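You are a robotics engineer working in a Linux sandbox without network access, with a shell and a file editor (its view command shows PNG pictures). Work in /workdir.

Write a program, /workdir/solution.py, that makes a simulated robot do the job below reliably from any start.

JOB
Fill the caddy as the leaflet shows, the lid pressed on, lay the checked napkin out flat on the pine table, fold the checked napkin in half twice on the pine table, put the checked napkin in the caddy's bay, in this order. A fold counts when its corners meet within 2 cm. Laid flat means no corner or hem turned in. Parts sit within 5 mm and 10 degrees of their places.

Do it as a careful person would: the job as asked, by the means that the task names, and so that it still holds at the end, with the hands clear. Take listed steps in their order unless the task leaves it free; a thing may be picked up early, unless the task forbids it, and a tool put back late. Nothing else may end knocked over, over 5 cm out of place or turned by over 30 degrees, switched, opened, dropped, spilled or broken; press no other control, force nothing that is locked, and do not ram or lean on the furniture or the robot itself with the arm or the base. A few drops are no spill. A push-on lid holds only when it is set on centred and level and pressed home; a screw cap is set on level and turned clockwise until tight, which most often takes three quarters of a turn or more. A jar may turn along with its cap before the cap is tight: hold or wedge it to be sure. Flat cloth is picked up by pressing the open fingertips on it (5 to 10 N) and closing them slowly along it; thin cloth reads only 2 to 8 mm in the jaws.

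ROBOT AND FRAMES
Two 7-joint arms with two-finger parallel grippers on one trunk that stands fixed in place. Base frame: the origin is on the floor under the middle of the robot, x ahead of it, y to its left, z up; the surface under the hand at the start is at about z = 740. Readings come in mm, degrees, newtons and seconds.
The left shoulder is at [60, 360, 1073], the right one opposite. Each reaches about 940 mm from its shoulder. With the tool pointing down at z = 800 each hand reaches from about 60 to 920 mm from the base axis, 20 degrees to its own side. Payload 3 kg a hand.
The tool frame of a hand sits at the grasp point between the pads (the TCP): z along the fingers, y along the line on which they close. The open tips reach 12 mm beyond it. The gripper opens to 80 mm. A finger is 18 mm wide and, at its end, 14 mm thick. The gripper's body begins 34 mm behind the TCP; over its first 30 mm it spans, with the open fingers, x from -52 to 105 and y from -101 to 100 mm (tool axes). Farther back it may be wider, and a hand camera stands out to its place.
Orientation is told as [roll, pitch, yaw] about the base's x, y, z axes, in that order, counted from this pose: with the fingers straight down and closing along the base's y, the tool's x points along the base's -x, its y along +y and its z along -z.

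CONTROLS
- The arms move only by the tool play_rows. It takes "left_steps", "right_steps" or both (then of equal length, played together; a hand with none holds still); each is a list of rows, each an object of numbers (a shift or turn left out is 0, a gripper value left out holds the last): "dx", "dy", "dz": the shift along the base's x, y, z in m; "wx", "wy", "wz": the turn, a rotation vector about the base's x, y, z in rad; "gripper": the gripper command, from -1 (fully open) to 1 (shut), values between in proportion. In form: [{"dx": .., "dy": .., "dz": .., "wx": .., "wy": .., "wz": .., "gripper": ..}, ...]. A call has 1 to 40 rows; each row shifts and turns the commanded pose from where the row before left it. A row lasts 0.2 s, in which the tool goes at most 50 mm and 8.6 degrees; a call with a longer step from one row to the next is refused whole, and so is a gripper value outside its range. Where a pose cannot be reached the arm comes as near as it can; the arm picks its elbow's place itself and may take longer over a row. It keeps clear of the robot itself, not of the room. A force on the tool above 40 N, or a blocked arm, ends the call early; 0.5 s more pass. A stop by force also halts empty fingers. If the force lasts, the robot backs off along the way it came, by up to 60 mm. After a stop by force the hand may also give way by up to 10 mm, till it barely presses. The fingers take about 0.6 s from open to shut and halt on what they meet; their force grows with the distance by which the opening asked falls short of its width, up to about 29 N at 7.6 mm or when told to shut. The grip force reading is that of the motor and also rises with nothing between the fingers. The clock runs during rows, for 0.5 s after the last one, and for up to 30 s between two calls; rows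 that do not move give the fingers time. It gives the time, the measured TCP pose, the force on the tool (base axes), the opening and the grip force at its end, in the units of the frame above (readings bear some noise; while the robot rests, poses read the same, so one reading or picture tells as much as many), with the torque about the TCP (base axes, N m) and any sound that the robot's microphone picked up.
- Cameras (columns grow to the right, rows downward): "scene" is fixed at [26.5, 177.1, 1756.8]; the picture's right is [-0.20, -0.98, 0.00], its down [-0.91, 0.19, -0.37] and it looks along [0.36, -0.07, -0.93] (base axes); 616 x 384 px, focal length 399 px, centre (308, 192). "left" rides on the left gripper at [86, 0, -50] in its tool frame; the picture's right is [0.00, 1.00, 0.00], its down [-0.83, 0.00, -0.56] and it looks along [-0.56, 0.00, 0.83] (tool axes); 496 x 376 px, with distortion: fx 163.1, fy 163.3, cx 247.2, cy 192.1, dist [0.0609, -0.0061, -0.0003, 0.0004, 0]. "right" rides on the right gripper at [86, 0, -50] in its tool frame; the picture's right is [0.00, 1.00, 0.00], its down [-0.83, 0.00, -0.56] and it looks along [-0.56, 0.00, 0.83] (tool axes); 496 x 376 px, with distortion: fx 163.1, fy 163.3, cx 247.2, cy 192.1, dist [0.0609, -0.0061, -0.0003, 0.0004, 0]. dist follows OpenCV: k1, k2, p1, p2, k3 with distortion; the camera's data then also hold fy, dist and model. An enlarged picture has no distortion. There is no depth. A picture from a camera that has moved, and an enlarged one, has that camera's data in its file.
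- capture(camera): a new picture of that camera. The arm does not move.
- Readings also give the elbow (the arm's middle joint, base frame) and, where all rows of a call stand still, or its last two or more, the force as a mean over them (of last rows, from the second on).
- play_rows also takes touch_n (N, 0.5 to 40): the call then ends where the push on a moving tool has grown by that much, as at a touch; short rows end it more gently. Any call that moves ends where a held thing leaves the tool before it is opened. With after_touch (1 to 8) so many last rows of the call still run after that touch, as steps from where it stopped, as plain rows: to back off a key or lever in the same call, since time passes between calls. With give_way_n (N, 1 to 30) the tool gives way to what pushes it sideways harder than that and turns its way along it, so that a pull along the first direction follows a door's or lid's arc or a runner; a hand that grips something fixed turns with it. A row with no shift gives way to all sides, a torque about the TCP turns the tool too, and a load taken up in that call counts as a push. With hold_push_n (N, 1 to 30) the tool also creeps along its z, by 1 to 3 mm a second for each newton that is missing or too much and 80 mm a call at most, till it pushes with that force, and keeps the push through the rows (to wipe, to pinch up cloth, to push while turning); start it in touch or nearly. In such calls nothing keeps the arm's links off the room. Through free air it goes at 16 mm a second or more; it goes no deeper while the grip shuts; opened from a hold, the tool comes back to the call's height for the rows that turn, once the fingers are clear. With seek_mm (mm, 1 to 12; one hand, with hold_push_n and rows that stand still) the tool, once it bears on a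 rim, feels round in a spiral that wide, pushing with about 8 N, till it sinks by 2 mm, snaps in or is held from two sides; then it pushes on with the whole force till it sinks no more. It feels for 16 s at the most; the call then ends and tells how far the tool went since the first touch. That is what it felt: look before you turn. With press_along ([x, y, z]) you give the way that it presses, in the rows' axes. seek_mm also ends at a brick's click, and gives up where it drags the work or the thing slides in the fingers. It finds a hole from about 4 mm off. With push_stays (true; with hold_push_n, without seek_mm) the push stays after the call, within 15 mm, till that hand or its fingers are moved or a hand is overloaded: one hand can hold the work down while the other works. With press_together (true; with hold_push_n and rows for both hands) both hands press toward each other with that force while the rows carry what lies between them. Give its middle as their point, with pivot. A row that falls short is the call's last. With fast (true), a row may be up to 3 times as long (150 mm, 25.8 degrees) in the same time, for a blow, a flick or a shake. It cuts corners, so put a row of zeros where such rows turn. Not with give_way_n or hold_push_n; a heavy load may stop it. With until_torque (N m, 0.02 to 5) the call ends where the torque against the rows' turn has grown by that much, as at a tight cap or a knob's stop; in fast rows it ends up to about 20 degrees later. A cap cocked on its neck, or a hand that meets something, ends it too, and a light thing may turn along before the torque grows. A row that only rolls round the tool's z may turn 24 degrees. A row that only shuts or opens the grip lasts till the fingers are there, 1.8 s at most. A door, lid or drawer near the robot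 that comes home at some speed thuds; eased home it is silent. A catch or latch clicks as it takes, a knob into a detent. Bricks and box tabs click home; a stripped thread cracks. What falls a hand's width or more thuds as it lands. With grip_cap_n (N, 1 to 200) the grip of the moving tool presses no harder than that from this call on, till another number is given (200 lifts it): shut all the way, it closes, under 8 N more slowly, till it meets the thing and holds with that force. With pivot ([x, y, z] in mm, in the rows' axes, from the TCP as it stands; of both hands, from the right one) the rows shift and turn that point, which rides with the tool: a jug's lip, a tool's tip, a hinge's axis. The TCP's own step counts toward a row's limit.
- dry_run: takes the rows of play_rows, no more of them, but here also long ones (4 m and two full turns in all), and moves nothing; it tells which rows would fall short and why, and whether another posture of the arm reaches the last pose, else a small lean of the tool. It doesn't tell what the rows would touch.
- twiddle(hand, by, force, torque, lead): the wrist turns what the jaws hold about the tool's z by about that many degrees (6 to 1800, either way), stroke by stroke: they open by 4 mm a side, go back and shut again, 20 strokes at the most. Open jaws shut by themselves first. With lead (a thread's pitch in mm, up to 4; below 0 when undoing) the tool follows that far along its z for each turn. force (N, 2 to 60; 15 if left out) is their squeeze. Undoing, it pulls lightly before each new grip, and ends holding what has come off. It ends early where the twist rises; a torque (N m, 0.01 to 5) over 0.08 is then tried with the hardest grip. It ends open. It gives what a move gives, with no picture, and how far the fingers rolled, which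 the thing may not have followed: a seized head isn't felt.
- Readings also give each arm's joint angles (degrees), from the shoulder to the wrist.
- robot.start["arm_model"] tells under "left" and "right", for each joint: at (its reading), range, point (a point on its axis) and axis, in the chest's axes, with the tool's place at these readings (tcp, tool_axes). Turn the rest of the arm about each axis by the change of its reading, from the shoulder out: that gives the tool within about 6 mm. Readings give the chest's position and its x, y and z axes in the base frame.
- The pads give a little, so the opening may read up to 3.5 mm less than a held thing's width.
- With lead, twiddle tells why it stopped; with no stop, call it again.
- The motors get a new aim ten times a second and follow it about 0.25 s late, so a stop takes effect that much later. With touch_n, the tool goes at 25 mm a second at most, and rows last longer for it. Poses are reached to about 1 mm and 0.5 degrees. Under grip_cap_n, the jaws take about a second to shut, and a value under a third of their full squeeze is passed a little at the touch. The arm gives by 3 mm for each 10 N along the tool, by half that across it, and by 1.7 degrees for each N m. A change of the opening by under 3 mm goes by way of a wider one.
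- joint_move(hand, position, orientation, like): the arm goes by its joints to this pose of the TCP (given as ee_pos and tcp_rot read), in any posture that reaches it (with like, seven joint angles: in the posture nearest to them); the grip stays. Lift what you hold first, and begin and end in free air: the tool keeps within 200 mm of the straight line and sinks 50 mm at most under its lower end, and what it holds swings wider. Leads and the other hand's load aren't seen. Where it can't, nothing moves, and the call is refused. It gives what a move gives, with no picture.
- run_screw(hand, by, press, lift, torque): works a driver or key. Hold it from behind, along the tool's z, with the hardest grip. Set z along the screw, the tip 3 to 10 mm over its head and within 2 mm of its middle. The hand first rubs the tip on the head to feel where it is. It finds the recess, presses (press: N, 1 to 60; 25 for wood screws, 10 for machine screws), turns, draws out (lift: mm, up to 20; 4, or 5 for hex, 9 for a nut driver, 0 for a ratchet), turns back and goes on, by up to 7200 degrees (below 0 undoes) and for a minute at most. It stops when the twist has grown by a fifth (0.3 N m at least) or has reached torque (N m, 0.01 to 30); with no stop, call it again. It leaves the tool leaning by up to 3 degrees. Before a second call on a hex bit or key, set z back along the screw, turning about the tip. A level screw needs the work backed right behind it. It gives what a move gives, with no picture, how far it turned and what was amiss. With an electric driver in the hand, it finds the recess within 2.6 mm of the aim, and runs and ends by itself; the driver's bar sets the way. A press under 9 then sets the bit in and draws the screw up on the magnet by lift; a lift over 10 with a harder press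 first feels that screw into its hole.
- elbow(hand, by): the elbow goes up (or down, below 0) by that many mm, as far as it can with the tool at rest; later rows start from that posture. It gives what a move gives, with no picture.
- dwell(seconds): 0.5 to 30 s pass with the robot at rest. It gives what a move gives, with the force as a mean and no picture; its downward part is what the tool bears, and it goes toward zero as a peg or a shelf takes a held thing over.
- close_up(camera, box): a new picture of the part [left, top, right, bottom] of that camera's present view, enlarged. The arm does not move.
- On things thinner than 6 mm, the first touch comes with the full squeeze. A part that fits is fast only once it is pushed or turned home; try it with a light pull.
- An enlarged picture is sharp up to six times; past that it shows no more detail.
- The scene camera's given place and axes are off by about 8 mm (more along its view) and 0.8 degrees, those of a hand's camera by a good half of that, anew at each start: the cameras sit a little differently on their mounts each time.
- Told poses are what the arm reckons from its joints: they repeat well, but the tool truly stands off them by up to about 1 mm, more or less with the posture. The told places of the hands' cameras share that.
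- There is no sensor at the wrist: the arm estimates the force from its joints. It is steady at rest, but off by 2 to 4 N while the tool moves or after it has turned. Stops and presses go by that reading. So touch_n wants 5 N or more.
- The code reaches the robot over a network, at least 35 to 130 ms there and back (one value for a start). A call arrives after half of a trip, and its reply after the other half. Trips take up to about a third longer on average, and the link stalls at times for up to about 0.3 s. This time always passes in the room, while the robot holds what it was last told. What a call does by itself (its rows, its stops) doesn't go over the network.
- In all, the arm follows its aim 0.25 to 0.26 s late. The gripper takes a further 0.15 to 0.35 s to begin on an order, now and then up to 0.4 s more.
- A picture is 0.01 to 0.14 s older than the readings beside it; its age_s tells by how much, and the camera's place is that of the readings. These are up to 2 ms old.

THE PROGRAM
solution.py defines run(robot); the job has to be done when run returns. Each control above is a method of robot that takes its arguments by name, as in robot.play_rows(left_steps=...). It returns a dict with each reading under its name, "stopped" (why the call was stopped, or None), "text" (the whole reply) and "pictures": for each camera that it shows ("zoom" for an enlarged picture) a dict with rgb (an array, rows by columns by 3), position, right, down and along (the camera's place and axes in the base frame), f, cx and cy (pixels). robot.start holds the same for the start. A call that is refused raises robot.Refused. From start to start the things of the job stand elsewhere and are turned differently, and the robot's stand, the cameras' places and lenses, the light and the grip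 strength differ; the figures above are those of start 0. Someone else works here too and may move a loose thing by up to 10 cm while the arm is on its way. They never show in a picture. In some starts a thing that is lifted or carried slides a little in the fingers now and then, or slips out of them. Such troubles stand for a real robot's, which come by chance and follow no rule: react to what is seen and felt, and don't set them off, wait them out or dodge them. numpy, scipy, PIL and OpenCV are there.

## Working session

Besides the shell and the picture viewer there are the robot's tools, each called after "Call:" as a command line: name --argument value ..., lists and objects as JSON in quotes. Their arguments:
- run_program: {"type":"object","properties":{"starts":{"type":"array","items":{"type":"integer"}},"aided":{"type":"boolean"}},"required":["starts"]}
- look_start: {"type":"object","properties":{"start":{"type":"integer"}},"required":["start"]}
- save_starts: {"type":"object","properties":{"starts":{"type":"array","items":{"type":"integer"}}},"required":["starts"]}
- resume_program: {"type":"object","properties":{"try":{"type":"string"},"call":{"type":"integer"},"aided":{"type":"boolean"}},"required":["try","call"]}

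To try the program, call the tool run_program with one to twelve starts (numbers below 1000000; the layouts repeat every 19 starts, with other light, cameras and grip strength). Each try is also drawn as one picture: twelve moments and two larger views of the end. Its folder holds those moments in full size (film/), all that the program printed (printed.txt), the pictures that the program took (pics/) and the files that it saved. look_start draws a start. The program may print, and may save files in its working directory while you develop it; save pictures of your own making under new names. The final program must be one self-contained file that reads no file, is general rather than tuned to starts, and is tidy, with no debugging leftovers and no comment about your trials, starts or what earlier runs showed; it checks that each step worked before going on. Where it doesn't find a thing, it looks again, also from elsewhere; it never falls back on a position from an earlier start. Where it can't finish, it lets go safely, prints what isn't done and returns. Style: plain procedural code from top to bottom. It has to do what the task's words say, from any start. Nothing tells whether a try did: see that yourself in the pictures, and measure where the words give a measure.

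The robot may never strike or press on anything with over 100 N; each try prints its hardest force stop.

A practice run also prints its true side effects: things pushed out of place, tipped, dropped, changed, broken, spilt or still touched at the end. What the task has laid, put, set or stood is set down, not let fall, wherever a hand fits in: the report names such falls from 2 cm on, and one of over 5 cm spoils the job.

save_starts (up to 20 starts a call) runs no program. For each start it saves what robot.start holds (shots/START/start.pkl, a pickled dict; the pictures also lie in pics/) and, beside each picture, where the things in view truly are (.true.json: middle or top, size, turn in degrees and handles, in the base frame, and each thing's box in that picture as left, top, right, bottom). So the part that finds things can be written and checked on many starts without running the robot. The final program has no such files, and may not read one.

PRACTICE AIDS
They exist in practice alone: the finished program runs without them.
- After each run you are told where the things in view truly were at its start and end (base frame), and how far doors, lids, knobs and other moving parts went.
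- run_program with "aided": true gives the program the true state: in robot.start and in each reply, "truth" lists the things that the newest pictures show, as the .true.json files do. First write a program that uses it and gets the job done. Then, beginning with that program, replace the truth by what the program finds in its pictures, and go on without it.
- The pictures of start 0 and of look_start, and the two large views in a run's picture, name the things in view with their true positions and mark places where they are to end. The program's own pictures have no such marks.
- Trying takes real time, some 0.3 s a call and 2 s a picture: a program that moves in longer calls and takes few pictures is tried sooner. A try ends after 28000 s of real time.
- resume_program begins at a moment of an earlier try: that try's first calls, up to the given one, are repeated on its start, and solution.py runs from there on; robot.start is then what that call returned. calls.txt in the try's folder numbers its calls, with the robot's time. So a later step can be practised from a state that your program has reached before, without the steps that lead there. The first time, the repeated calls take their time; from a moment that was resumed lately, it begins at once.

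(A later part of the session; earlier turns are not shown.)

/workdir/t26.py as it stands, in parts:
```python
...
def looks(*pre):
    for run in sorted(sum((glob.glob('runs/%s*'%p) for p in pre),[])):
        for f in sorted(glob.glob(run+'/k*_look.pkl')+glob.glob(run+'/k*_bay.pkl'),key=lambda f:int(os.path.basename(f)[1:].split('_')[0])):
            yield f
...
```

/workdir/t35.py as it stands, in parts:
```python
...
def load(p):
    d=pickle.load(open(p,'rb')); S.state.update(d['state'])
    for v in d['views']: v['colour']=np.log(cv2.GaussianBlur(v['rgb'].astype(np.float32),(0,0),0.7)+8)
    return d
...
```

```bash
cd /workdir && cat f/60_fill.py
```

```text
# ---------------------------------------------------------------- filling the caddy

PARTS = (*SHAKERS, 'pot', 'lid')
WELL_FLOOR = TABLE + 6
LID_OVERLAP = 8.0
GRIP_HEIGHT = dict.fromkeys(SHAKERS, 50.0) | {'pot': 37.0, 'lid': 27.0}
GRIP_WIDTH = dict.fromkeys(SHAKERS, 32.0) | {'pot': 42.0, 'lid': 15.0}


def wells_middle():
    return at_height(from_frame([WELLS['pot'][0], 0.0], state['caddy']), WELL_TOP)


def free_wells():
    return tuple(name for name in WELLS if name not in state['placed'])


def seat(name):
    """Where the part's base belongs."""
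    if name == 'lid':
        return seat('pot') + (HEIGHT['pot'] - LID_OVERLAP) * UP
    return at_height(from_frame(WELLS[name][:2], state['caddy']), WELL_FLOOR)


def known_parts():
    return state['loose'] | {name: (seat(name), UP) for name in state['placed']}


def find_caddy(hand):
    """Look for the caddy from above, from one place after another."""
    for eye in ((460, -110, 1100), (460, 130, 1100), (460, -330, 1100), (640, -110, 1110)):
        turned = tool(0 if hand == 'right' else -40, 20 if eye[0] < 600 else 0)
        go(way_to(hand, eye - turned @ CAMERA_ON_TOOL, turned))
        caddy, match = spot_caddy(wide_view(hand), free_wells())
        log('spot caddy', caddy, match)  #D
        if match > 0.38:
            state['caddy'] = caddy
            return
    raise GiveUp('the caddy was not found')


def calibrate(hand):
    """See the wells from three sides, and fit both the caddy's place and how the camera sits on its mount."""
    make_room_for(hand)
    sides = {'right': ((-55, 330, 22), (10, 170, 12), (95, 220, 25)), 'left': ((-45, 330, 32), (5, 220, 35), (55, 260, 40))}
    for attempt in range(3):
        if attempt or 'caddy' not in state:
            find_caddy(hand)
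        middle, views = wells_middle(), []
        for swing, distance, slant in sides[hand]:
            go(way_to(hand, *viewpoint(hand, middle, bearing(hand, middle) + swing, distance, slant), 80))
            views.append(close_view(hand, middle, 125))
        guesses = [spot_caddy(view, free_wells(), state['caddy'])[0] for view in views]
        caddy, share = fit_caddy(views, guesses, free_wells(), calibrate=True)
        log('calibrated', hand, caddy, share, state['mount'][hand])  #D
        keep('cal', views=views)  #D
        if share > 0.4:
            state['caddy'], state['wood'][hand] = caddy, wood_colour(views, caddy)
            return
        state['mount'][hand] = np.zeros(6)
    raise GiveUp(f'the {hand} camera could not be set right on the caddy')


def confirm_caddy(hand, guess, least):
    """Refine the caddy's place from where the hand is; tells whether so great a share of its edges is about there."""
    view = close_view(hand, at_height(from_frame([WELLS['pot'][0], 0.0], guess), WELL_TOP), 130)
    caddy, share = fit_caddy([view], [guess], free_wells())
    log('confirm', caddy - state['caddy'], share)  #D
    keep('re', views=[view])  #D
    if share > least:
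        state['caddy'] = caddy
    return share > least


def refind_caddy(hand):
    """Look at the caddy from above, and find it anew if it has been moved."""
    for swing, least in ((0, 0.47), (40, 0.47), (-40, 0.42), (0, 0.3)):
        middle = (at_height(state['caddy'], WELL_TOP) + wells_middle()) / 2
        go(way_to(hand, *viewpoint(hand, middle, bearing(hand, middle) + swing, 330, 22), clear=TABLE + 160))
        if (confirm_caddy(hand, state['caddy'], max(least, 0.42))
                or confirm_caddy(hand, spot_caddy(wide_view(hand), free_wells(), state['caddy'])[0], least)):
            return
    raise GiveUp('the caddy was not found again')


def survey(thorough, doubted):
    """Find the parts that are not yet in the caddy, from a row of places, or two rows if thorough."""
    hand, views = 'right', []
    make_room_for(hand)
    if thorough:
        refind_caddy(hand)
    middle = state['caddy'][:2]
    for reach_out, pitch in ((60, 5), (-160, 15))[not thorough:]:
        for side in sorted((-190, 0, 190), key=lambda side: side * (middle[1] - position(hand)[1])):
            eye = np.array([max(middle[0] + reach_out, 340), middle[1] + side, 1080])
            go(way_to(hand, eye - tool(0, pitch) @ CAMERA_ON_TOOL, tool(0, pitch), 80))
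            views += [as_view(call('close_up', camera=hand, box=box)['pictures']['zoom'], hand)
                      for box in ([0, 20, 290, 240], [206, 20, 496, 240])]
    keep('survey', views=views)  #D
    state['survey'] = views
    state['loose'] = spot_parts(views, [name for name in PARTS if name not in state['placed']], middle,
                                [seat(name) for name in state['placed']], doubted)
    for name, pose in state['loose'].items(): log('survey', name, *pose)  #D


def is_part(views, name, base, axis, least, sunk=0.0):
    """Whether the views show this part at this pose, rather than nothing or another shaker."""
    scores = {other: part_scores(views, other, base[None], axis[None], 2.0, sunk)[0]
              for other in (SHAKERS if name in SHAKERS else [name])}
    log('   is', name, np.array(list(scores.values())))  #D
    return scores[name] > max(least, max(scores.values()) - 0.1) and base[2] > TABLE - 5


def inspect(hand, name, base, axis):
    """Look at a part closely from two sides; gives the views and the part's pose."""
    middle, views = middle_of(name, base, axis), []
    facing, now = bearing(hand, middle), heading(orientation(hand)[:, 1]) - 90
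    for swing in sorted((-40, 40), key=lambda swing: abs(wrap(facing + swing - now))):
        go(way_to(hand, *viewpoint(hand, middle, facing + swing, 215, 33), 80))
        views.append(close_view(hand, middle, 62))
    fits = part_candidates(views, name, floor_grid(middle[:2] - 48, middle[:2] + 49, 4.0))
    base, axis, _ = max(fits + [fit_part(views, name, base, axis, 5.0, 1.5)],
                        key=lambda fit: fit[2] - 0.003 * np.linalg.norm(middle_of(name, *fit[:2]) - middle))
    base, axis, _ = fit_part(views, name, base, axis, 2.5, 0.6)
    log('inspect', name, base, axis, _)  #D
    keep('insp', views=views, name=name, base=base, axis=axis)  #D
    return views, base, axis


def hand_points(gap):
    """Points on the fingers, and points under the gripper's body, in the tool's axes."""
    fingers = [(x, side * (gap / 2 + out * (14 + (12 - z) / 4)), z)
               for x in (-9, 0, 9) for side in (-1, 1) for out in (0, 0.5, 1) for z in (12, 0, -12, -24)]
    body = [(x, y, z) for x in np.linspace(-52, 105, 12) for y in np.linspace(-101, 101, 15) for z in (-34, -64)]
    return np.array(fingers), np.array(body)


def clearance(points, ignore=()):
    """The least distance from these points to the table, the caddy and the parts."""
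    local = to_frame(points, state['caddy'])
    wall = np.abs((np.abs(local - BAY) - 107.5).max(1)) - 3.5
    block = np.maximum((np.abs(local) - CADDY_HALF).max(1), local[:, 0] + 75)
    gaps = [points[:, 2] - TABLE, np.maximum(wall, points[:, 2] - TABLE - 30), np.maximum(block, points[:, 2] - WELL_TOP)]
    for name, (base, axis) in known_parts().items():
        if name not in ignore:
            rise = (points - base) @ axis
            away = np.linalg.norm(points - base - rise[:, None] * axis, axis=1)
            gaps.append(np.maximum(away - CYLINDER[name][0], np.abs(rise - HEIGHT[name] / 2) - HEIGHT[name] / 2))
    return np.min(gaps)


def cloth_under(points):
    """The share of these places that the survey shows covered by the napkin's red checks."""
    layers = [(view, *sample(view, project(view, at_height(points, TABLE + 20)[None]))) for view in state['survey']]
    return min((likeness(colour, view['hand'])['red'].mean() for view, colour, inside in layers if inside.all()), default=0.0)


def grip_point(name, base, axis, turned):
    """Where the tool takes the part; one that lies is taken a little above its axis."""
    return base + GRIP_HEIGHT[name] * axis - turned[:, 2] * (4 if axis[2] < 0.6 else 0)


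def holds_for(hand, name, base, axis, lean=None):
    """Clear ways to hold the part at this pose, the easiest first: (cost, place, orientation).

    The lean is the angle between the tool and the part's axis, about the line on which the fingers close;
    it is given for a part that is already held."""
    leans = [lean] if lean is not None else (0, 10, -10, 20, -20) if axis[2] >= 0.6 else (75, 70, 80) if name in SHAKERS else (65, 68)
    along_axis = Rotation.align_vectors([axis], [UP])[0].as_matrix()
    fingers, body = hand_points(GRIP_WIDTH[name] + (22 if lean is None else 10))
    floor, holds = lowest_point(name, base, axis) - 2, []
    for angle in leans:
        for yaw in range(0, 360, 5 if axis[2] < 0.6 else 10):
            turned = along_axis @ tool(yaw, angle)
            place = grip_point(name, base, axis, turned)
            spots = place + np.concatenate([fingers, body]) @ turned.T
            room = min(clearance(spots, {name}), spots[:len(fingers), 2].min() - floor)
            if room > 1 and turned[2, 2] < -0.15:
                ease = abs(wrap(heading(turned[:, 1]) - 90 - bearing(hand, place)))
                holds.append((2 * reach_strain(hand, place, turned) + 1.5 * abs(angle - leans[0]) + 0.1 * ease
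                              + 4 * max(0, 12 - room) + 60 * cloth_under(spots[:len(fingers)]), place, turned))
    return sorted((hold for hold in holds if hold[0] < 200), key=lambda hold: hold[0])


def reachable_hold(hand, holds):
    for cost, place, turned in holds[:40]:
        if in_reach(way_to(hand, place + 70 * UP, turned) + [{hand: (place - 4 * UP,)}]):
            log('   hold', hand, cost, turned[:, 2])  #D
            return turned
    return None


def hands_for(name):
    """The hands that have a clear hold on the part, and if possible also at its seat; the right one is preferred."""
    holds = {hand: holds_for(hand, name, *state['loose'][name]) for hand in HANDS}
    hands = sorted((hand for hand in HANDS if holds[hand]), key=lambda hand: holds[hand][0][0] + 20 * (hand == 'left'))
    return [hand for hand in hands if holds_for(hand, name, seat(name), UP)] or hands


def grips(hand, name):
    return abs(opening(hand) - GRIP_WIDTH[name] + 0.5) < 4


def pick_part(hand, name):
    """Take the part from where it was seen; tells whether the hand holds it."""
    make_room_for(hand)
    views, base, axis = inspect(hand, name, *state['loose'].pop(name))
    if not is_part(views, name, base, axis, 0.45):
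        return False
    turned = reachable_hold(hand, holds_for(hand, name, base, axis))
    if turned is None:
        state['loose'][name] = (base, axis)
        return False
    gap, back = GRIP_WIDTH[name] + 22, -turned[:, 2]
    if not travel(hand, grip_point(name, base, axis, turned) + 48 * back, turned, 80):
        return False
    views.append(close_view(hand, middle_of(name, base, axis), 50))
    keep('fin', views=views, name=name, base=base, axis=axis)  #D
    base, axis, _ = fit_pose(views, name, base, axis, 1.5 if axis[2] > 0.6 else 3.0, 0.0 if axis[2] > 0.9999 else 2.0, 0.6)
    log('   still', part_scores(views[-1:], name, base[None], axis[None], 2.5)[0])  #D
    if part_scores(views[-1:], name, base[None], axis[None], 2.5)[0] < 0.35:
        return False
    log('final', name, base, axis, _)  #D
    state['near'] = min(state['near'], middle_of(name, base, axis)[0])
    place = grip_point(name, base, axis, turned)
    go([{hand: (None, None, gap)}, {hand: (place + 28 * back, turned)}], step=12)
    move(hand, place, turned, touch_n=8)
    if np.linalg.norm(position(hand) - place) < 6:
        set_gap([hand], 0)
        if grips(hand, name):
            state['held'] = ((base - position(hand)) @ orientation(hand) * [1, 0, 1], unit(axis @ orientation(hand) * [1, 0, 1]))
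            return True
        set_gap([hand], gap)
    move(hand, position(hand) + 60 * back, step=20)
    return False


def check_grip(hand, name):
    """See whether the held part has slid in the fingers, and if so note where it is now."""
    place, turned = position(hand), orientation(hand)
    base, axis = state['held']
    view = close_view(hand, place + turned @ middle_of(name, base, axis), 55)
    view.update(told=((view['told'][0] - place) @ turned, view['told'][1] @ turned), floor=-np.inf)
    before = part_scores([view], name, base[None], axis[None], 1.5)[0]
    base, axis, score = fit_pose([view], name, base, axis, np.array([2.0, 0.3, 5.0]), np.array([0.0, 4.0, 0.0]), 0.8)
    log('grip', name, before, score, base - state['held'][0], axis - state['held'][1])  #D
    keep('held', views=[view], name=name)  #D
    if score > before + 0.08 and np.linalg.norm(base - state['held'][0]) > 4:
        state['held'] = (base, axis)


def carry_height(name, start, end):
    """How high the held part's base must be to pass over all that lies between two places."""
    way = np.linspace(start[:2], end[:2], 30)
    tops = [base[2] + HEIGHT[other] for other, (base, _) in known_parts().items()
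            if np.linalg.norm(way - base[:2], axis=1).min() < 65]
    return max(tops + [TABLE + 30]) + 12


def carry(hand, name, target):
    """Bring the held part, upright, over the target; gives the tool's orientation there, or None."""
    lean = np.degrees(np.arctan2(state['held'][1][0], -state['held'][1][2]))
    turned = reachable_hold(hand, holds_for(hand, name, target, UP, lean)) if grips(hand, name) else None
    if turned is None:
        return None
    slant = max(abs(lean), np.degrees(np.arccos(min(1.0, -orientation(hand)[2, 2]))))
    height = carry_height(name, position(hand), target) + GRIP_HEIGHT[name] + 1.2 * max(0, slant - 15)
    arrived = (move(hand, at_height(position(hand), max(height, position(hand)[2])), step=20)
               and go(way_to(hand, at_height(target - turned @ state['held'][0], height), turned, clear=height), step=30))
    return turned if arrived and grips(hand, name) else None


def lower_part(hand, name, target, turned, depth):
    """Lower the held part onto the target, which lies this deep in its hole; tells whether it got there."""
    place = target - turned @ state['held'][0]
    move(hand, place + (depth + 14) * UP, turned, step=20)
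    move(hand, place + (depth + 13) * UP, turned)
    move(hand, place - 8 * UP, turned, touch_n=7)
    if depth and grips(hand, name) and position(hand)[2] > place[2] + 3.5 and 'snap' not in state['reading']['text']:
        call('play_rows', **{hand + '_steps': [row()] * 5}, press_along=[0, 0, -1], seek_mm=4, hold_push_n=25 if name == 'lid' else 10)
    log('lowered', name, position(hand) - place)  #D
    if grips(hand, name) and position(hand)[2] < place[2] + (6 if depth > LID_OVERLAP else 14):
        return True
    move(hand, position(hand) + 30 * UP, step=15)
    return False


def let_go(hand, name):
    set_gap([hand], GRIP_WIDTH[name] + 10)
    raised = position(hand) + 30 * UP
    go([{hand: (raised,)}, {hand: (raised - 20 * orientation(hand)[:, 2],)}, {hand: (raised - 42 * orientation(hand)[:, 2], None, 80)}], step=21)


def seat_part(hand, name):
    """Carry the held part to its seat, set it in and let go; tells whether that was done."""
    for _ in range(3):
        turned = carry(hand, name, seat(name))
        if turned is None:
            return False
        if not confirm_caddy(hand, state['caddy'], 0.3):
            refind_caddy(hand)
            continue
        if name != 'lid':
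            check_grip(hand, name)
        if lower_part(hand, name, seat(name), turned, LID_OVERLAP if name == 'lid' else WELL_TOP - WELL_FLOOR):
            let_go(hand, name)
            return True
    return False


def free_spots():
    """Places in the bay and beside the caddy, the freest first. A lying part needs more room round it than one that stands."""
    spots = [at_height(from_frame(BAY + (10, side), state['caddy']), WELL_FLOOR) for side in (0, 60, -60)]
    spots += [at_height(state['caddy'][:2] + way, TABLE) for way in ((0, -220), (200, -60), (-120, -220))]
    return sorted(spots, key=lambda spot: sum(max(0, (170 if axis[2] < 0.6 else 55) - np.linalg.norm((middle_of(name, base, axis) - spot)[:2]))
                                              for name, (base, axis) in known_parts().items()))


def lay_aside(hand, turned):
    """Lay what the hand holds down at a free place."""
    spot = free_spots()[0]
    move(hand, at_height(position(hand), max(TABLE + 140, position(hand)[2])), step=20)
    go(way_to(hand, spot + 75 * UP, turned, clear=TABLE + 140), step=30)
    move(hand, spot + 14 * UP, touch_n=7)
    release([hand], opening(hand) + 14)


def stand_aside(hand, name):
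    """Stand the held part where it can be taken afresh, or else lay it there."""
    taken_with = orientation(hand)
    for spot in free_spots()[:4]:
        turned = carry(hand, name, spot)
        if turned is not None and lower_part(hand, name, spot, turned, 0):
            state['loose'][name] = (spot, UP)
            return let_go(hand, name)
    if grips(hand, name):
        lay_aside(hand, taken_with)


def press_lid(hand):
    """Press on the knob with shut fingers; tells whether the lid then stands as low as when it is home."""
    home = seat('lid') + (HEIGHT['lid'] + 12) * UP
    turned = reachable_hold(hand, holds_for(hand, 'lid', seat('lid'), UP))
    if turned is None or not go([{hand: (home + 30 * UP, turned, 0)}, {hand: (home + 18 * UP,)}], step=20):
        return False
    if not move(hand, home - 6 * UP, touch_n=6) or state['reading']['stopped']:
        call('play_rows', **{hand + '_steps': [row()] * 8}, press_along=[0, 0, -1], hold_push_n=25)
    height = position(hand)[2] - home[2]
    log('lid height', height)  #D
    go([{hand: (home + 40 * UP,)}, {hand: (home + 70 * UP, None, 80)}], step=20)
    return abs(height) < 3.5


def sits_right(hand, name):
    """Whether the part is seen upright in its well, from where the hand is or else from two sides."""
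    sunk = WELL_TOP - WELL_FLOOR
    return (is_part([close_view(hand, seat(name) + 0.7 * HEIGHT[name] * UP, 50)], name, seat(name), UP, 0.45, sunk)
            or is_part(inspect(hand, name, seat(name), UP)[0], name, seat(name), UP, 0.4, sunk))


def clear_round(name):
    """Move the nearest other loose part out of the gripper's way; tells whether one stood close."""
    middle = middle_of(name, *state['loose'][name])
    gaps = {other: np.linalg.norm(middle_of(other, *pose) - middle) for other, pose in state['loose'].items() if other != name}
    other = min((other for other in gaps if gaps[other] < 140 and hands_for(other)), key=gaps.get, default=None)
    hand = other and hands_for(other)[0]
    if other and pick_part(hand, other):
        stand_aside(hand, other)
    return other is not None


def shift_lying(name, base, axis):
    """Take a part that lies by a wall across its flank or by its two ends, and lay it where there is room round it."""
    ways = [(share, quarter, 2 * CYLINDER[name][0] + 15) for share in (0.5, 0.3, 0.7) for quarter in (0, 180)]
    ways += [(0.5, quarter, HEIGHT[name] + 15) for quarter in (-90, 90)]
    for rise, (share, quarter, gap), hand in itertools.product((4, 10, 18), ways, HANDS[::-1]):
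        place, turned = base + share * HEIGHT[name] * axis + rise * UP, tool(heading(axis) + quarter)
        if ((rise < 12 or quarter % 180) and reach_strain(hand, place, turned) < 15
                and clearance(place + np.concatenate(hand_points(gap)) @ turned.T) > 0.5):
            log('shift', hand, rise, share, quarter)  #D
            make_room_for(hand)
            if travel(hand, place + 50 * UP, turned, gap):
                move(hand, place, touch_n=8)
                set_gap([hand], 0)
                turns = [tool(yaw + quarter) for yaw in (180, 135, 225, 90, 270)]
                lay_aside(hand, min(turns, key=lambda turned: reach_strain(hand, free_spots()[0], turned)))
            return


def fill_caddy():
    state['near'] = state['caddy'][0] - 190
    for name in PARTS:
        doubted = []
        for attempt in range(10):
            if name not in state['loose']:
                survey(attempt > 1, doubted if attempt % 2 == 0 else [])
            last_seen = middle_of(name, *state['loose'].setdefault(name, (seat(name), UP)))
            hands = hands_for(name)
            if not hands:
                if not clear_round(name):
                    base, axis = state['loose'].pop(name)
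                    if axis[2] < 0.6:
                        shift_lying(name, base, axis)
                continue
            hand = hands[attempt // 3 % len(hands)]
            if not pick_part(hand, name):
                doubted = [last_seen]
            elif not seat_part(hand, name):
                stand_aside(hand, name)
            elif press_lid(hand) if name == 'lid' else sits_right(hand, name):
                state['placed'].append(name)
                break
        else:
            raise GiveUp(f'the {name} is not in its place in the caddy')
```

View /workdir/runs/069_start1005/film.png

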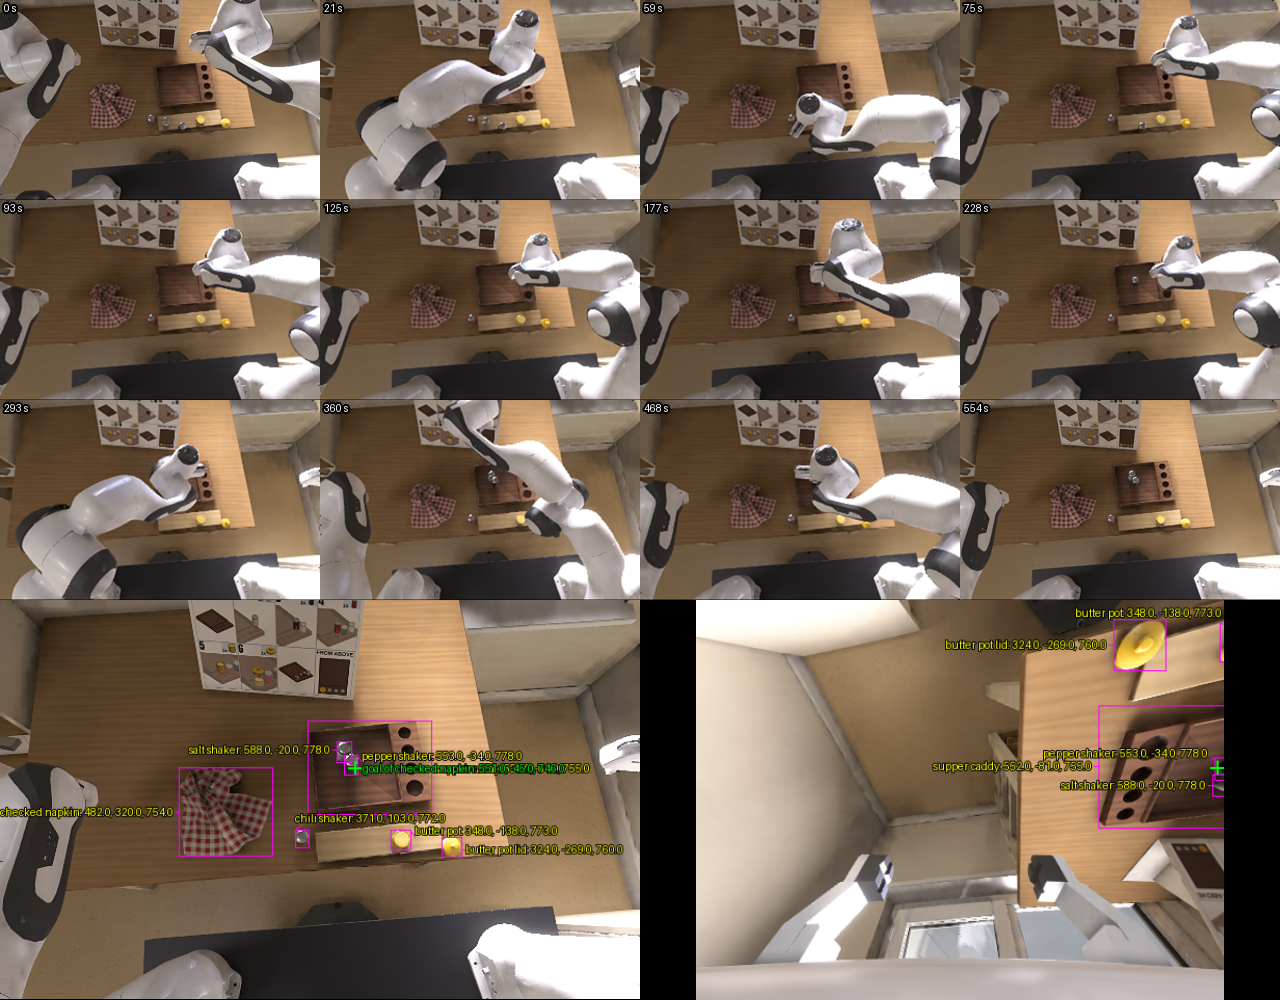

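```bash
cd /workdir && ls runs/069_start1005/pics | head -60 | tr '\n' ' '; for s in 1006 1009; do echo == $s; grep -v '  #[0-9]' runs/069_start$s/log.txt | grep -v ' cand ' | awk '/FILLED/{exit} {print}' | cut -c1-120 | grep -E 'lowered|inspect|still|joint|shift|lid height' ; done
```

```text
000_left.json 000_left.png 000_right.json 000_right.png 000_scene.json 000_scene.png 003_zoom.json 003_zoom.png 006_zoom.json 006_zoom.png 008_zoom.json 008_zoom.png 011_zoom.json 011_zoom.png 015_zoom.json 015_zoom.png 017_zoom.json 017_zoom.png 019_zoom.json 019_zoom.png 024_zoom.json 024_zoom.png 025_zoom.json 025_zoom.png 028_zoom.json 028_zoom.png 029_zoom.json 029_zoom.png 031_zoom.json 031_zoom.png 032_zoom.json 032_zoom.png 035_zoom.json 035_zoom.png 037_zoom.json 037_zoom.png 041_zoom.json 041_zoom.png 049_zoom.json 049_zoom.png 050_zoom.json 050_zoom.png 058_zoom.json 058_zoom.png 060_zoom.json 060_zoom.png 063_zoom.json 063_zoom.png 066_zoom.json 066_zoom.png 075_zoom.json 075_zoom.png 076_zoom.json 076_zoom.png 086_zoom.json 086_zoom.png 087_zoom.json 087_zoom.png 098_zoom.json 098_zoom.png == 1006
  52.9 inspect salt [385.45,-95.75,752.87] [0.0,0.0,1.0] 0.9
  55.8    still 0.91
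  68.5 lowered salt [0.2,0.28,0.93]
  77.0 inspect pepper [318.45,20.51,740.62] [0.0,0.0,1.0] 0.92
  79.4    still 0.86
  93.2 lowered pepper [0.3,-0.1,0.41]
 101.4 inspect chili [380.61,-24.93,752.34] [0.0,0.0,1.0] 0.82
 104.1    still 0.87
 117.6 lowered chili [0.23,0.13,0.07]
 126.5 inspect pot [422.03,58.28,739.37] [0.0,0.0,1.0] 0.97
 129.5    still 0.96
 143.0 shift right 4 0.5 0
 183.8 shift right 4 0.5 0
 223.7 shift right 4 0.5 0
 261.4 shift right 4 0.5 0
 301.4 shift right 4 0.5 0
 352.7 inspect pot [569.01,-109.0,768.21] [-1.0,0.0,0.0] 0.88
 357.1    still 0.8
 371.1 lowered pot [-0.75,0.38,0.14]
 380.2 inspect pot [545.91,-112.56,746.4] [0.0,0.0,1.0] 0.94
 383.6    still 0.98
 396.5 lowered pot [-0.8,0.52,0.16]
 409.6 inspect lid [325.26,-296.74,749.34] [-0.2,-0.28,0.94] 0.89
 412.7    still 0.93
 431.2 lowered lid [4.15,3.71,1.23]
 440.3 lid height 1.5
== 1009
  53.0 inspect salt [390.62,-84.26,751.72] [0.0,0.0,1.0] 0.86
  56.0    still 0.9
  69.0 lowered salt [0.11,-0.12,-0.26]
  77.4 inspect pepper [395.15,15.9,751.39] [0.0,0.0,1.0] 0.75
  80.5    still 0.84
  94.4 lowered pepper [0.56,-0.26,-0.41]
 104.4 inspect chili [403.48,105.88,739.77] [0.0,0.0,1.0] 0.66
 107.6    still 0.7
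 121.9 lowered chili [0.17,-0.14,-0.32]
 131.3 inspect pot [399.89,-181.32,752.06] [0.0,0.0,1.0] 0.82
 134.4    still 0.91
 158.6 inspect pot [433.62,-240.05,773.96] [-0.53,0.85,0.05] 0.71
 168.2    still 0.3
 194.3 inspect pot [433.62,-239.93,773.37] [-0.52,0.85,0.05] 0.7
 200.8    still 0.32
 233.7 inspect pot [413.13,-203.44,774.89] [0.49,-0.87,-0.06] 0.64
 241.3    joint move left [438.52,-256.93,950.0]
 241.3    refused joint_move it found no way there; nothing moved
 248.3    joint move left [400.0,540.0,1050.0]
 285.2 inspect pot [415.63,-218.32,754.92] [0.41,-0.23,0.88] 0.65
 288.9    still 0.63
 318.9 lowered pot [6.89,-5.66,1.48]
 327.4 inspect pot [512.77,-191.93,763.03] [0.53,-0.62,0.58] 0.83
 349.1 shift right 4 0.5 0
 405.1 inspect pot [602.2,-52.5,767.47] [-1.0,-0.04,-0.0] 0.9
 409.3    still 0.84
 423.8 lowered pot [-0.02,-0.65,3.69]
 433.2 inspect pot [596.54,-45.28,745.31] [0.0,0.0,1.0] 0.92
 436.2    still 0.97
 449.2 lowered pot [0.08,-0.06,-0.76]
 457.1 inspect lid [375.61,-299.4,745.86] [-0.07,-0.3,0.95] 0.84
 460.1    still 0.81
 475.1 lowered lid [0.1,-1.17,-0.23]
 483.7 lid height 1.1
```

```bash
cd /workdir && cat > t40.py <<'E'
import pickle,glob,sys,numpy as np,cv2
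from PIL import Image
tiles=[]
for s in sys.argv[2:]:
    d='runs/%s_start%s'%(sys.argv[1],s)
    for f in sorted(glob.glob(d+'/k*_bay.pkl'),key=lambda f:int(f.split('/k')[-1].split('_')[0])):
        k=pickle.load(open(f,'rb')); v=k['views'][0]
        im=v.get('rgb') if 'rgb' in v else None
        if im is None: print(v.keys()); break
        im=np.asarray(im); im=(im*255).astype('uint8') if im.max()<=1.5 else im.astype('uint8')
        h,w=im.shape[:2]; c=im[h//4:3*h//4,w//4:3*w//4].astype(float)
        if (c[...,1]>110).mean()<0.15 and (c[...,2]>80).mean()<0.15: continue
        im=cv2.resize(im,(400,int(400*h/w))).copy(); cv2.putText(im,s+' '+f.split('/')[-1],(5,15),0,0.5,(0,255,255),1)
        t=np.zeros((330,400,3),'uint8'); t[:im.shape[0]]=im[:330]; tiles.append(t)
while len(tiles)%4: tiles.append(np.zeros((330,400,3),'uint8'))
Image.fromarray(np.vstack([np.hstack(tiles[i:i+4]) for i in range(0,len(tiles),4)])).save('v/a.png')
E
python3 t40.py 069 1000 1001 1006 1008 1009 1010; for r in 064 065 066 067 068; do for d in runs/${r}_*; do grep -H -A1 'in bay' $d/log.txt | cut -c1-220; grep -H 'TRUE bay' $d/log.txt | tail -1 | cut -c1-200; done; done 2>/dev/null | head -60; diff <(sed -n '/^def stow/,/^def look_in_bay/p' /tmp/f_backup_2130/80_napkin.py) <(sed -n '/^def stow/,/^def look_in_bay/p' f/80_napkin.py)
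```

```text
runs/065_start130/log.txt: 319.1 in bay 108.18 [4.8,17.37]
runs/065_start130/log.txt- 319.1 GIVEUP check
runs/065_start130/log.txt: 319.1 TRUE bay [[580,-54,751],[593,-77,758],[568,-66,763],[576,-79,753]] 0.24 772.0
runs/065_start134/log.txt: 287.2 in bay 107.36 [8.95,14.71]
runs/065_start134/log.txt- 287.2 GIVEUP check
runs/065_start134/log.txt: 287.2 TRUE bay [[592,-3,749],[580,-4,758],[586,-11,756],[597,-2,749]] 0.25 770.0
runs/066_start152/log.txt: 972.0 TRUE bay [[627,175,753],[623,180,741],[617,178,744],[628,193,757]] 0.26 757.0
runs/066_start155/log.txt: 626.2 in bay 105.67 [5.6,10.54]
runs/066_start155/log.txt- 626.2 QUAD [[426.0,-196.0],[386.0,-38.0],[545.0,-3.0],[580.0,-162.0]] [163.0,163.0,163.0,157.0] [7.0,4.0,2.0,1.0] 6.83 0.25 weave 0.71
runs/066_start155/log.txt: 626.2 TRUE bay [[543,-9,753],[541,-4,757],[544,-12,767],[548,-10,754]] 0.25 768.0
runs/066_start156/log.txt: 744.2 TRUE bay [[383,438,741],[680,457,741],[710,138,747],[390,122,742]] 0.94 757.0
runs/066_start157/log.txt: 853.1 TRUE bay [[519,230,752],[632,142,741],[633,136,751],[634,142,750]] 0.25 774.0
runs/066_start160/log.txt: 550.6 in bay 111.29 [4.24,17.02]
runs/066_start160/log.txt- 552.7    #364 L[518.6,-115.5,1013.0][0.1,3.5,-46.3] F[0.7,1.8,2.1] g80.0 j28,25,20  {'stops so far': '2, the hardest at 40 N'}
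runs/066_start160/log.txt: 907.8 TRUE bay [[620,293,758],[608,280,745],[625,291,746],[605,298,753]] 0.25 764.0
runs/066_start162/log.txt: 570.1 TRUE bay [[597,15,741],[600,18,750],[609,20,751],[481,173,755]] 0.26 757.0
runs/066_start164/log.txt: 501.2 in bay 104.77 [3.67,10.8]
runs/066_start164/log.txt- 501.2 QUAD [[524.0,-98.0],[486.0,56.0],[645.0,94.0],[679.0,-64.0]] [158.0,163.0,162.0,158.0] [8.0,3.0,6.0,3.0] 7.71 0.25 weave 0.77
runs/066_start164/log.txt: 501.2 TRUE bay [[638,92,748],[642,93,747],[644,84,769],[627,89,750]] 0.26 769.0
runs/066_start166/log.txt: 552.6 TRUE bay [[637,127,742],[640,134,745],[544,235,744],[644,129,742]] 0.25 774.0
runs/066_start167/log.txt: 511.0 in bay 120.97 [-38.44,17.6]
runs/066_start167/log.txt- 513.5    #357 L[510.6,-40.4,1013.6][-0.3,2.9,-42.0] F[0.7,-1.7,-0.2] g80.0 j3,18,41  {'stops so far': '2, the hardest at 40 N'}
runs/066_start167/log.txt: 516.0 TRUE bay [[665,-60,747],[685,-89,759],[694,-84,748],[674,-61,747]] 0.2 790.0
runs/066_start168/log.txt: 529.2 in bay 109.47 [7.18,12.94]
runs/066_start168/log.txt- 529.2 QUAD [[472.0,-244.0],[434.0,-89.0],[589.0,-48.0],[627.0,-208.0]] [160.0,161.0,165.0,158.0] [5.0,2.0,4.0,0.0] 4.84 0.25 weave 0.85
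runs/066_start168/log.txt: 529.2 TRUE bay [[591,-53,749],[586,-50,756],[588,-57,763],[595,-55,747]] 0.25 773.0
runs/067_start210/log.txt: 768.0 TRUE bay [[565,65,756],[574,62,743],[570,58,751],[581,62,754]] 0.26 757.0
runs/067_start213/log.txt: 398.0 TRUE bay [[586,110,741],[582,122,760],[579,106,756],[577,123,743]] 0.26 766.0
runs/067_start214/log.txt: 558.9 TRUE bay [[697,140,741],[684,159,751],[375,132,749],[374,136,741]] 0.5 752.0
runs/067_start215/log.txt: 939.4 in bay 101.18 [-4.91,7.68]
runs/067_start215/log.txt- 939.4 QUAD [[474.0,-207.0],[451.0,-53.0],[609.0,-24.0],[629.0,-192.0]] [156.0,161.0,169.0,156.0] [4.0,2.0,5.0,1.0] 5.32 0.25 weave 0.64
runs/067_start215/log.txt: 939.4 TRUE bay [[602,-34,753],[610,-32,750],[612,-30,751],[606,-29,753]] 0.25 762.0
runs/067_start216/log.txt: 448.6 TRUE bay [[609,199,741],[511,333,751],[612,195,754],[605,188,742]] 0.25 770.0
runs/067_start217/log.txt: 824.9 in bay 94.27 [-1.25,4.49]
runs/067_start217/log.txt- 824.9 QUAD [[469.0,-144.0],[450.0,10.0],[611.0,35.0],[628.0,-129.0]] [156.0,163.0,165.0,160.0] [5.0,3.0,7.0,1.0] 6.86 0.25 weave 0.61
runs/067_start217/log.txt: 824.9 TRUE bay [[605,31,751],[597,30,760],[613,27,760],[609,31,747]] 0.25 767.0
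runs/067_start218/log.txt: 457.4 TRUE bay [[581,44,741],[574,53,755],[575,36,759],[584,43,749]] 0.26 759.0
runs/067_start220/log.txt: 787.2 TRUE bay [[602,78,741],[569,85,757],[576,72,765],[593,65,741]] 0.27 774.0
4,5c4,5
<     It is held close to the corner where both folds meet, for there its layers cannot shift. The hand turns against
<     the swing that this one-sided pull gives it."""
---
>     It is held close to the corner where both folds meet, for there its layers cannot shift. The hand pulls aslant
>     and turns against the swing that this one-sided pull gives it."""
10c10,11
<     aim = from_frame(BAY, state['caddy']) + (NAPKIN / 4 - 28) * toward(facing + 90) - 4 * way
---
>     end = from_frame(BAY, state['caddy']) + (NAPKIN / 4 - 28) * toward(facing + 90) - 63 * way
>     back = unit(start - end)
17,19c18,20
<         go([{'left': (at_height(start - 10 * along, TABLE + 50),)}, {'left': (at_height(aim + 150 * way, TABLE + 62), level)},
<             {'left': (at_height(aim + 60 * way, TABLE + 62), leaning)}, {'left': (at_height(aim - 25 * way, TABLE + 45),)},
<             {'left': (at_height(aim - 58 * way, TABLE + 29),)}], step=15)
---
>         go([{'left': (at_height(start - 10 * along, TABLE + 50),)}, {'left': (at_height(end + 210 * back, TABLE + 62), level)},
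>             {'left': (at_height(end + 120 * back, TABLE + 62), leaning)}, {'left': (at_height(end + 33 * back, TABLE + 45),)},
>             {'left': (at_height(end, TABLE + 29),)}], step=15)
```

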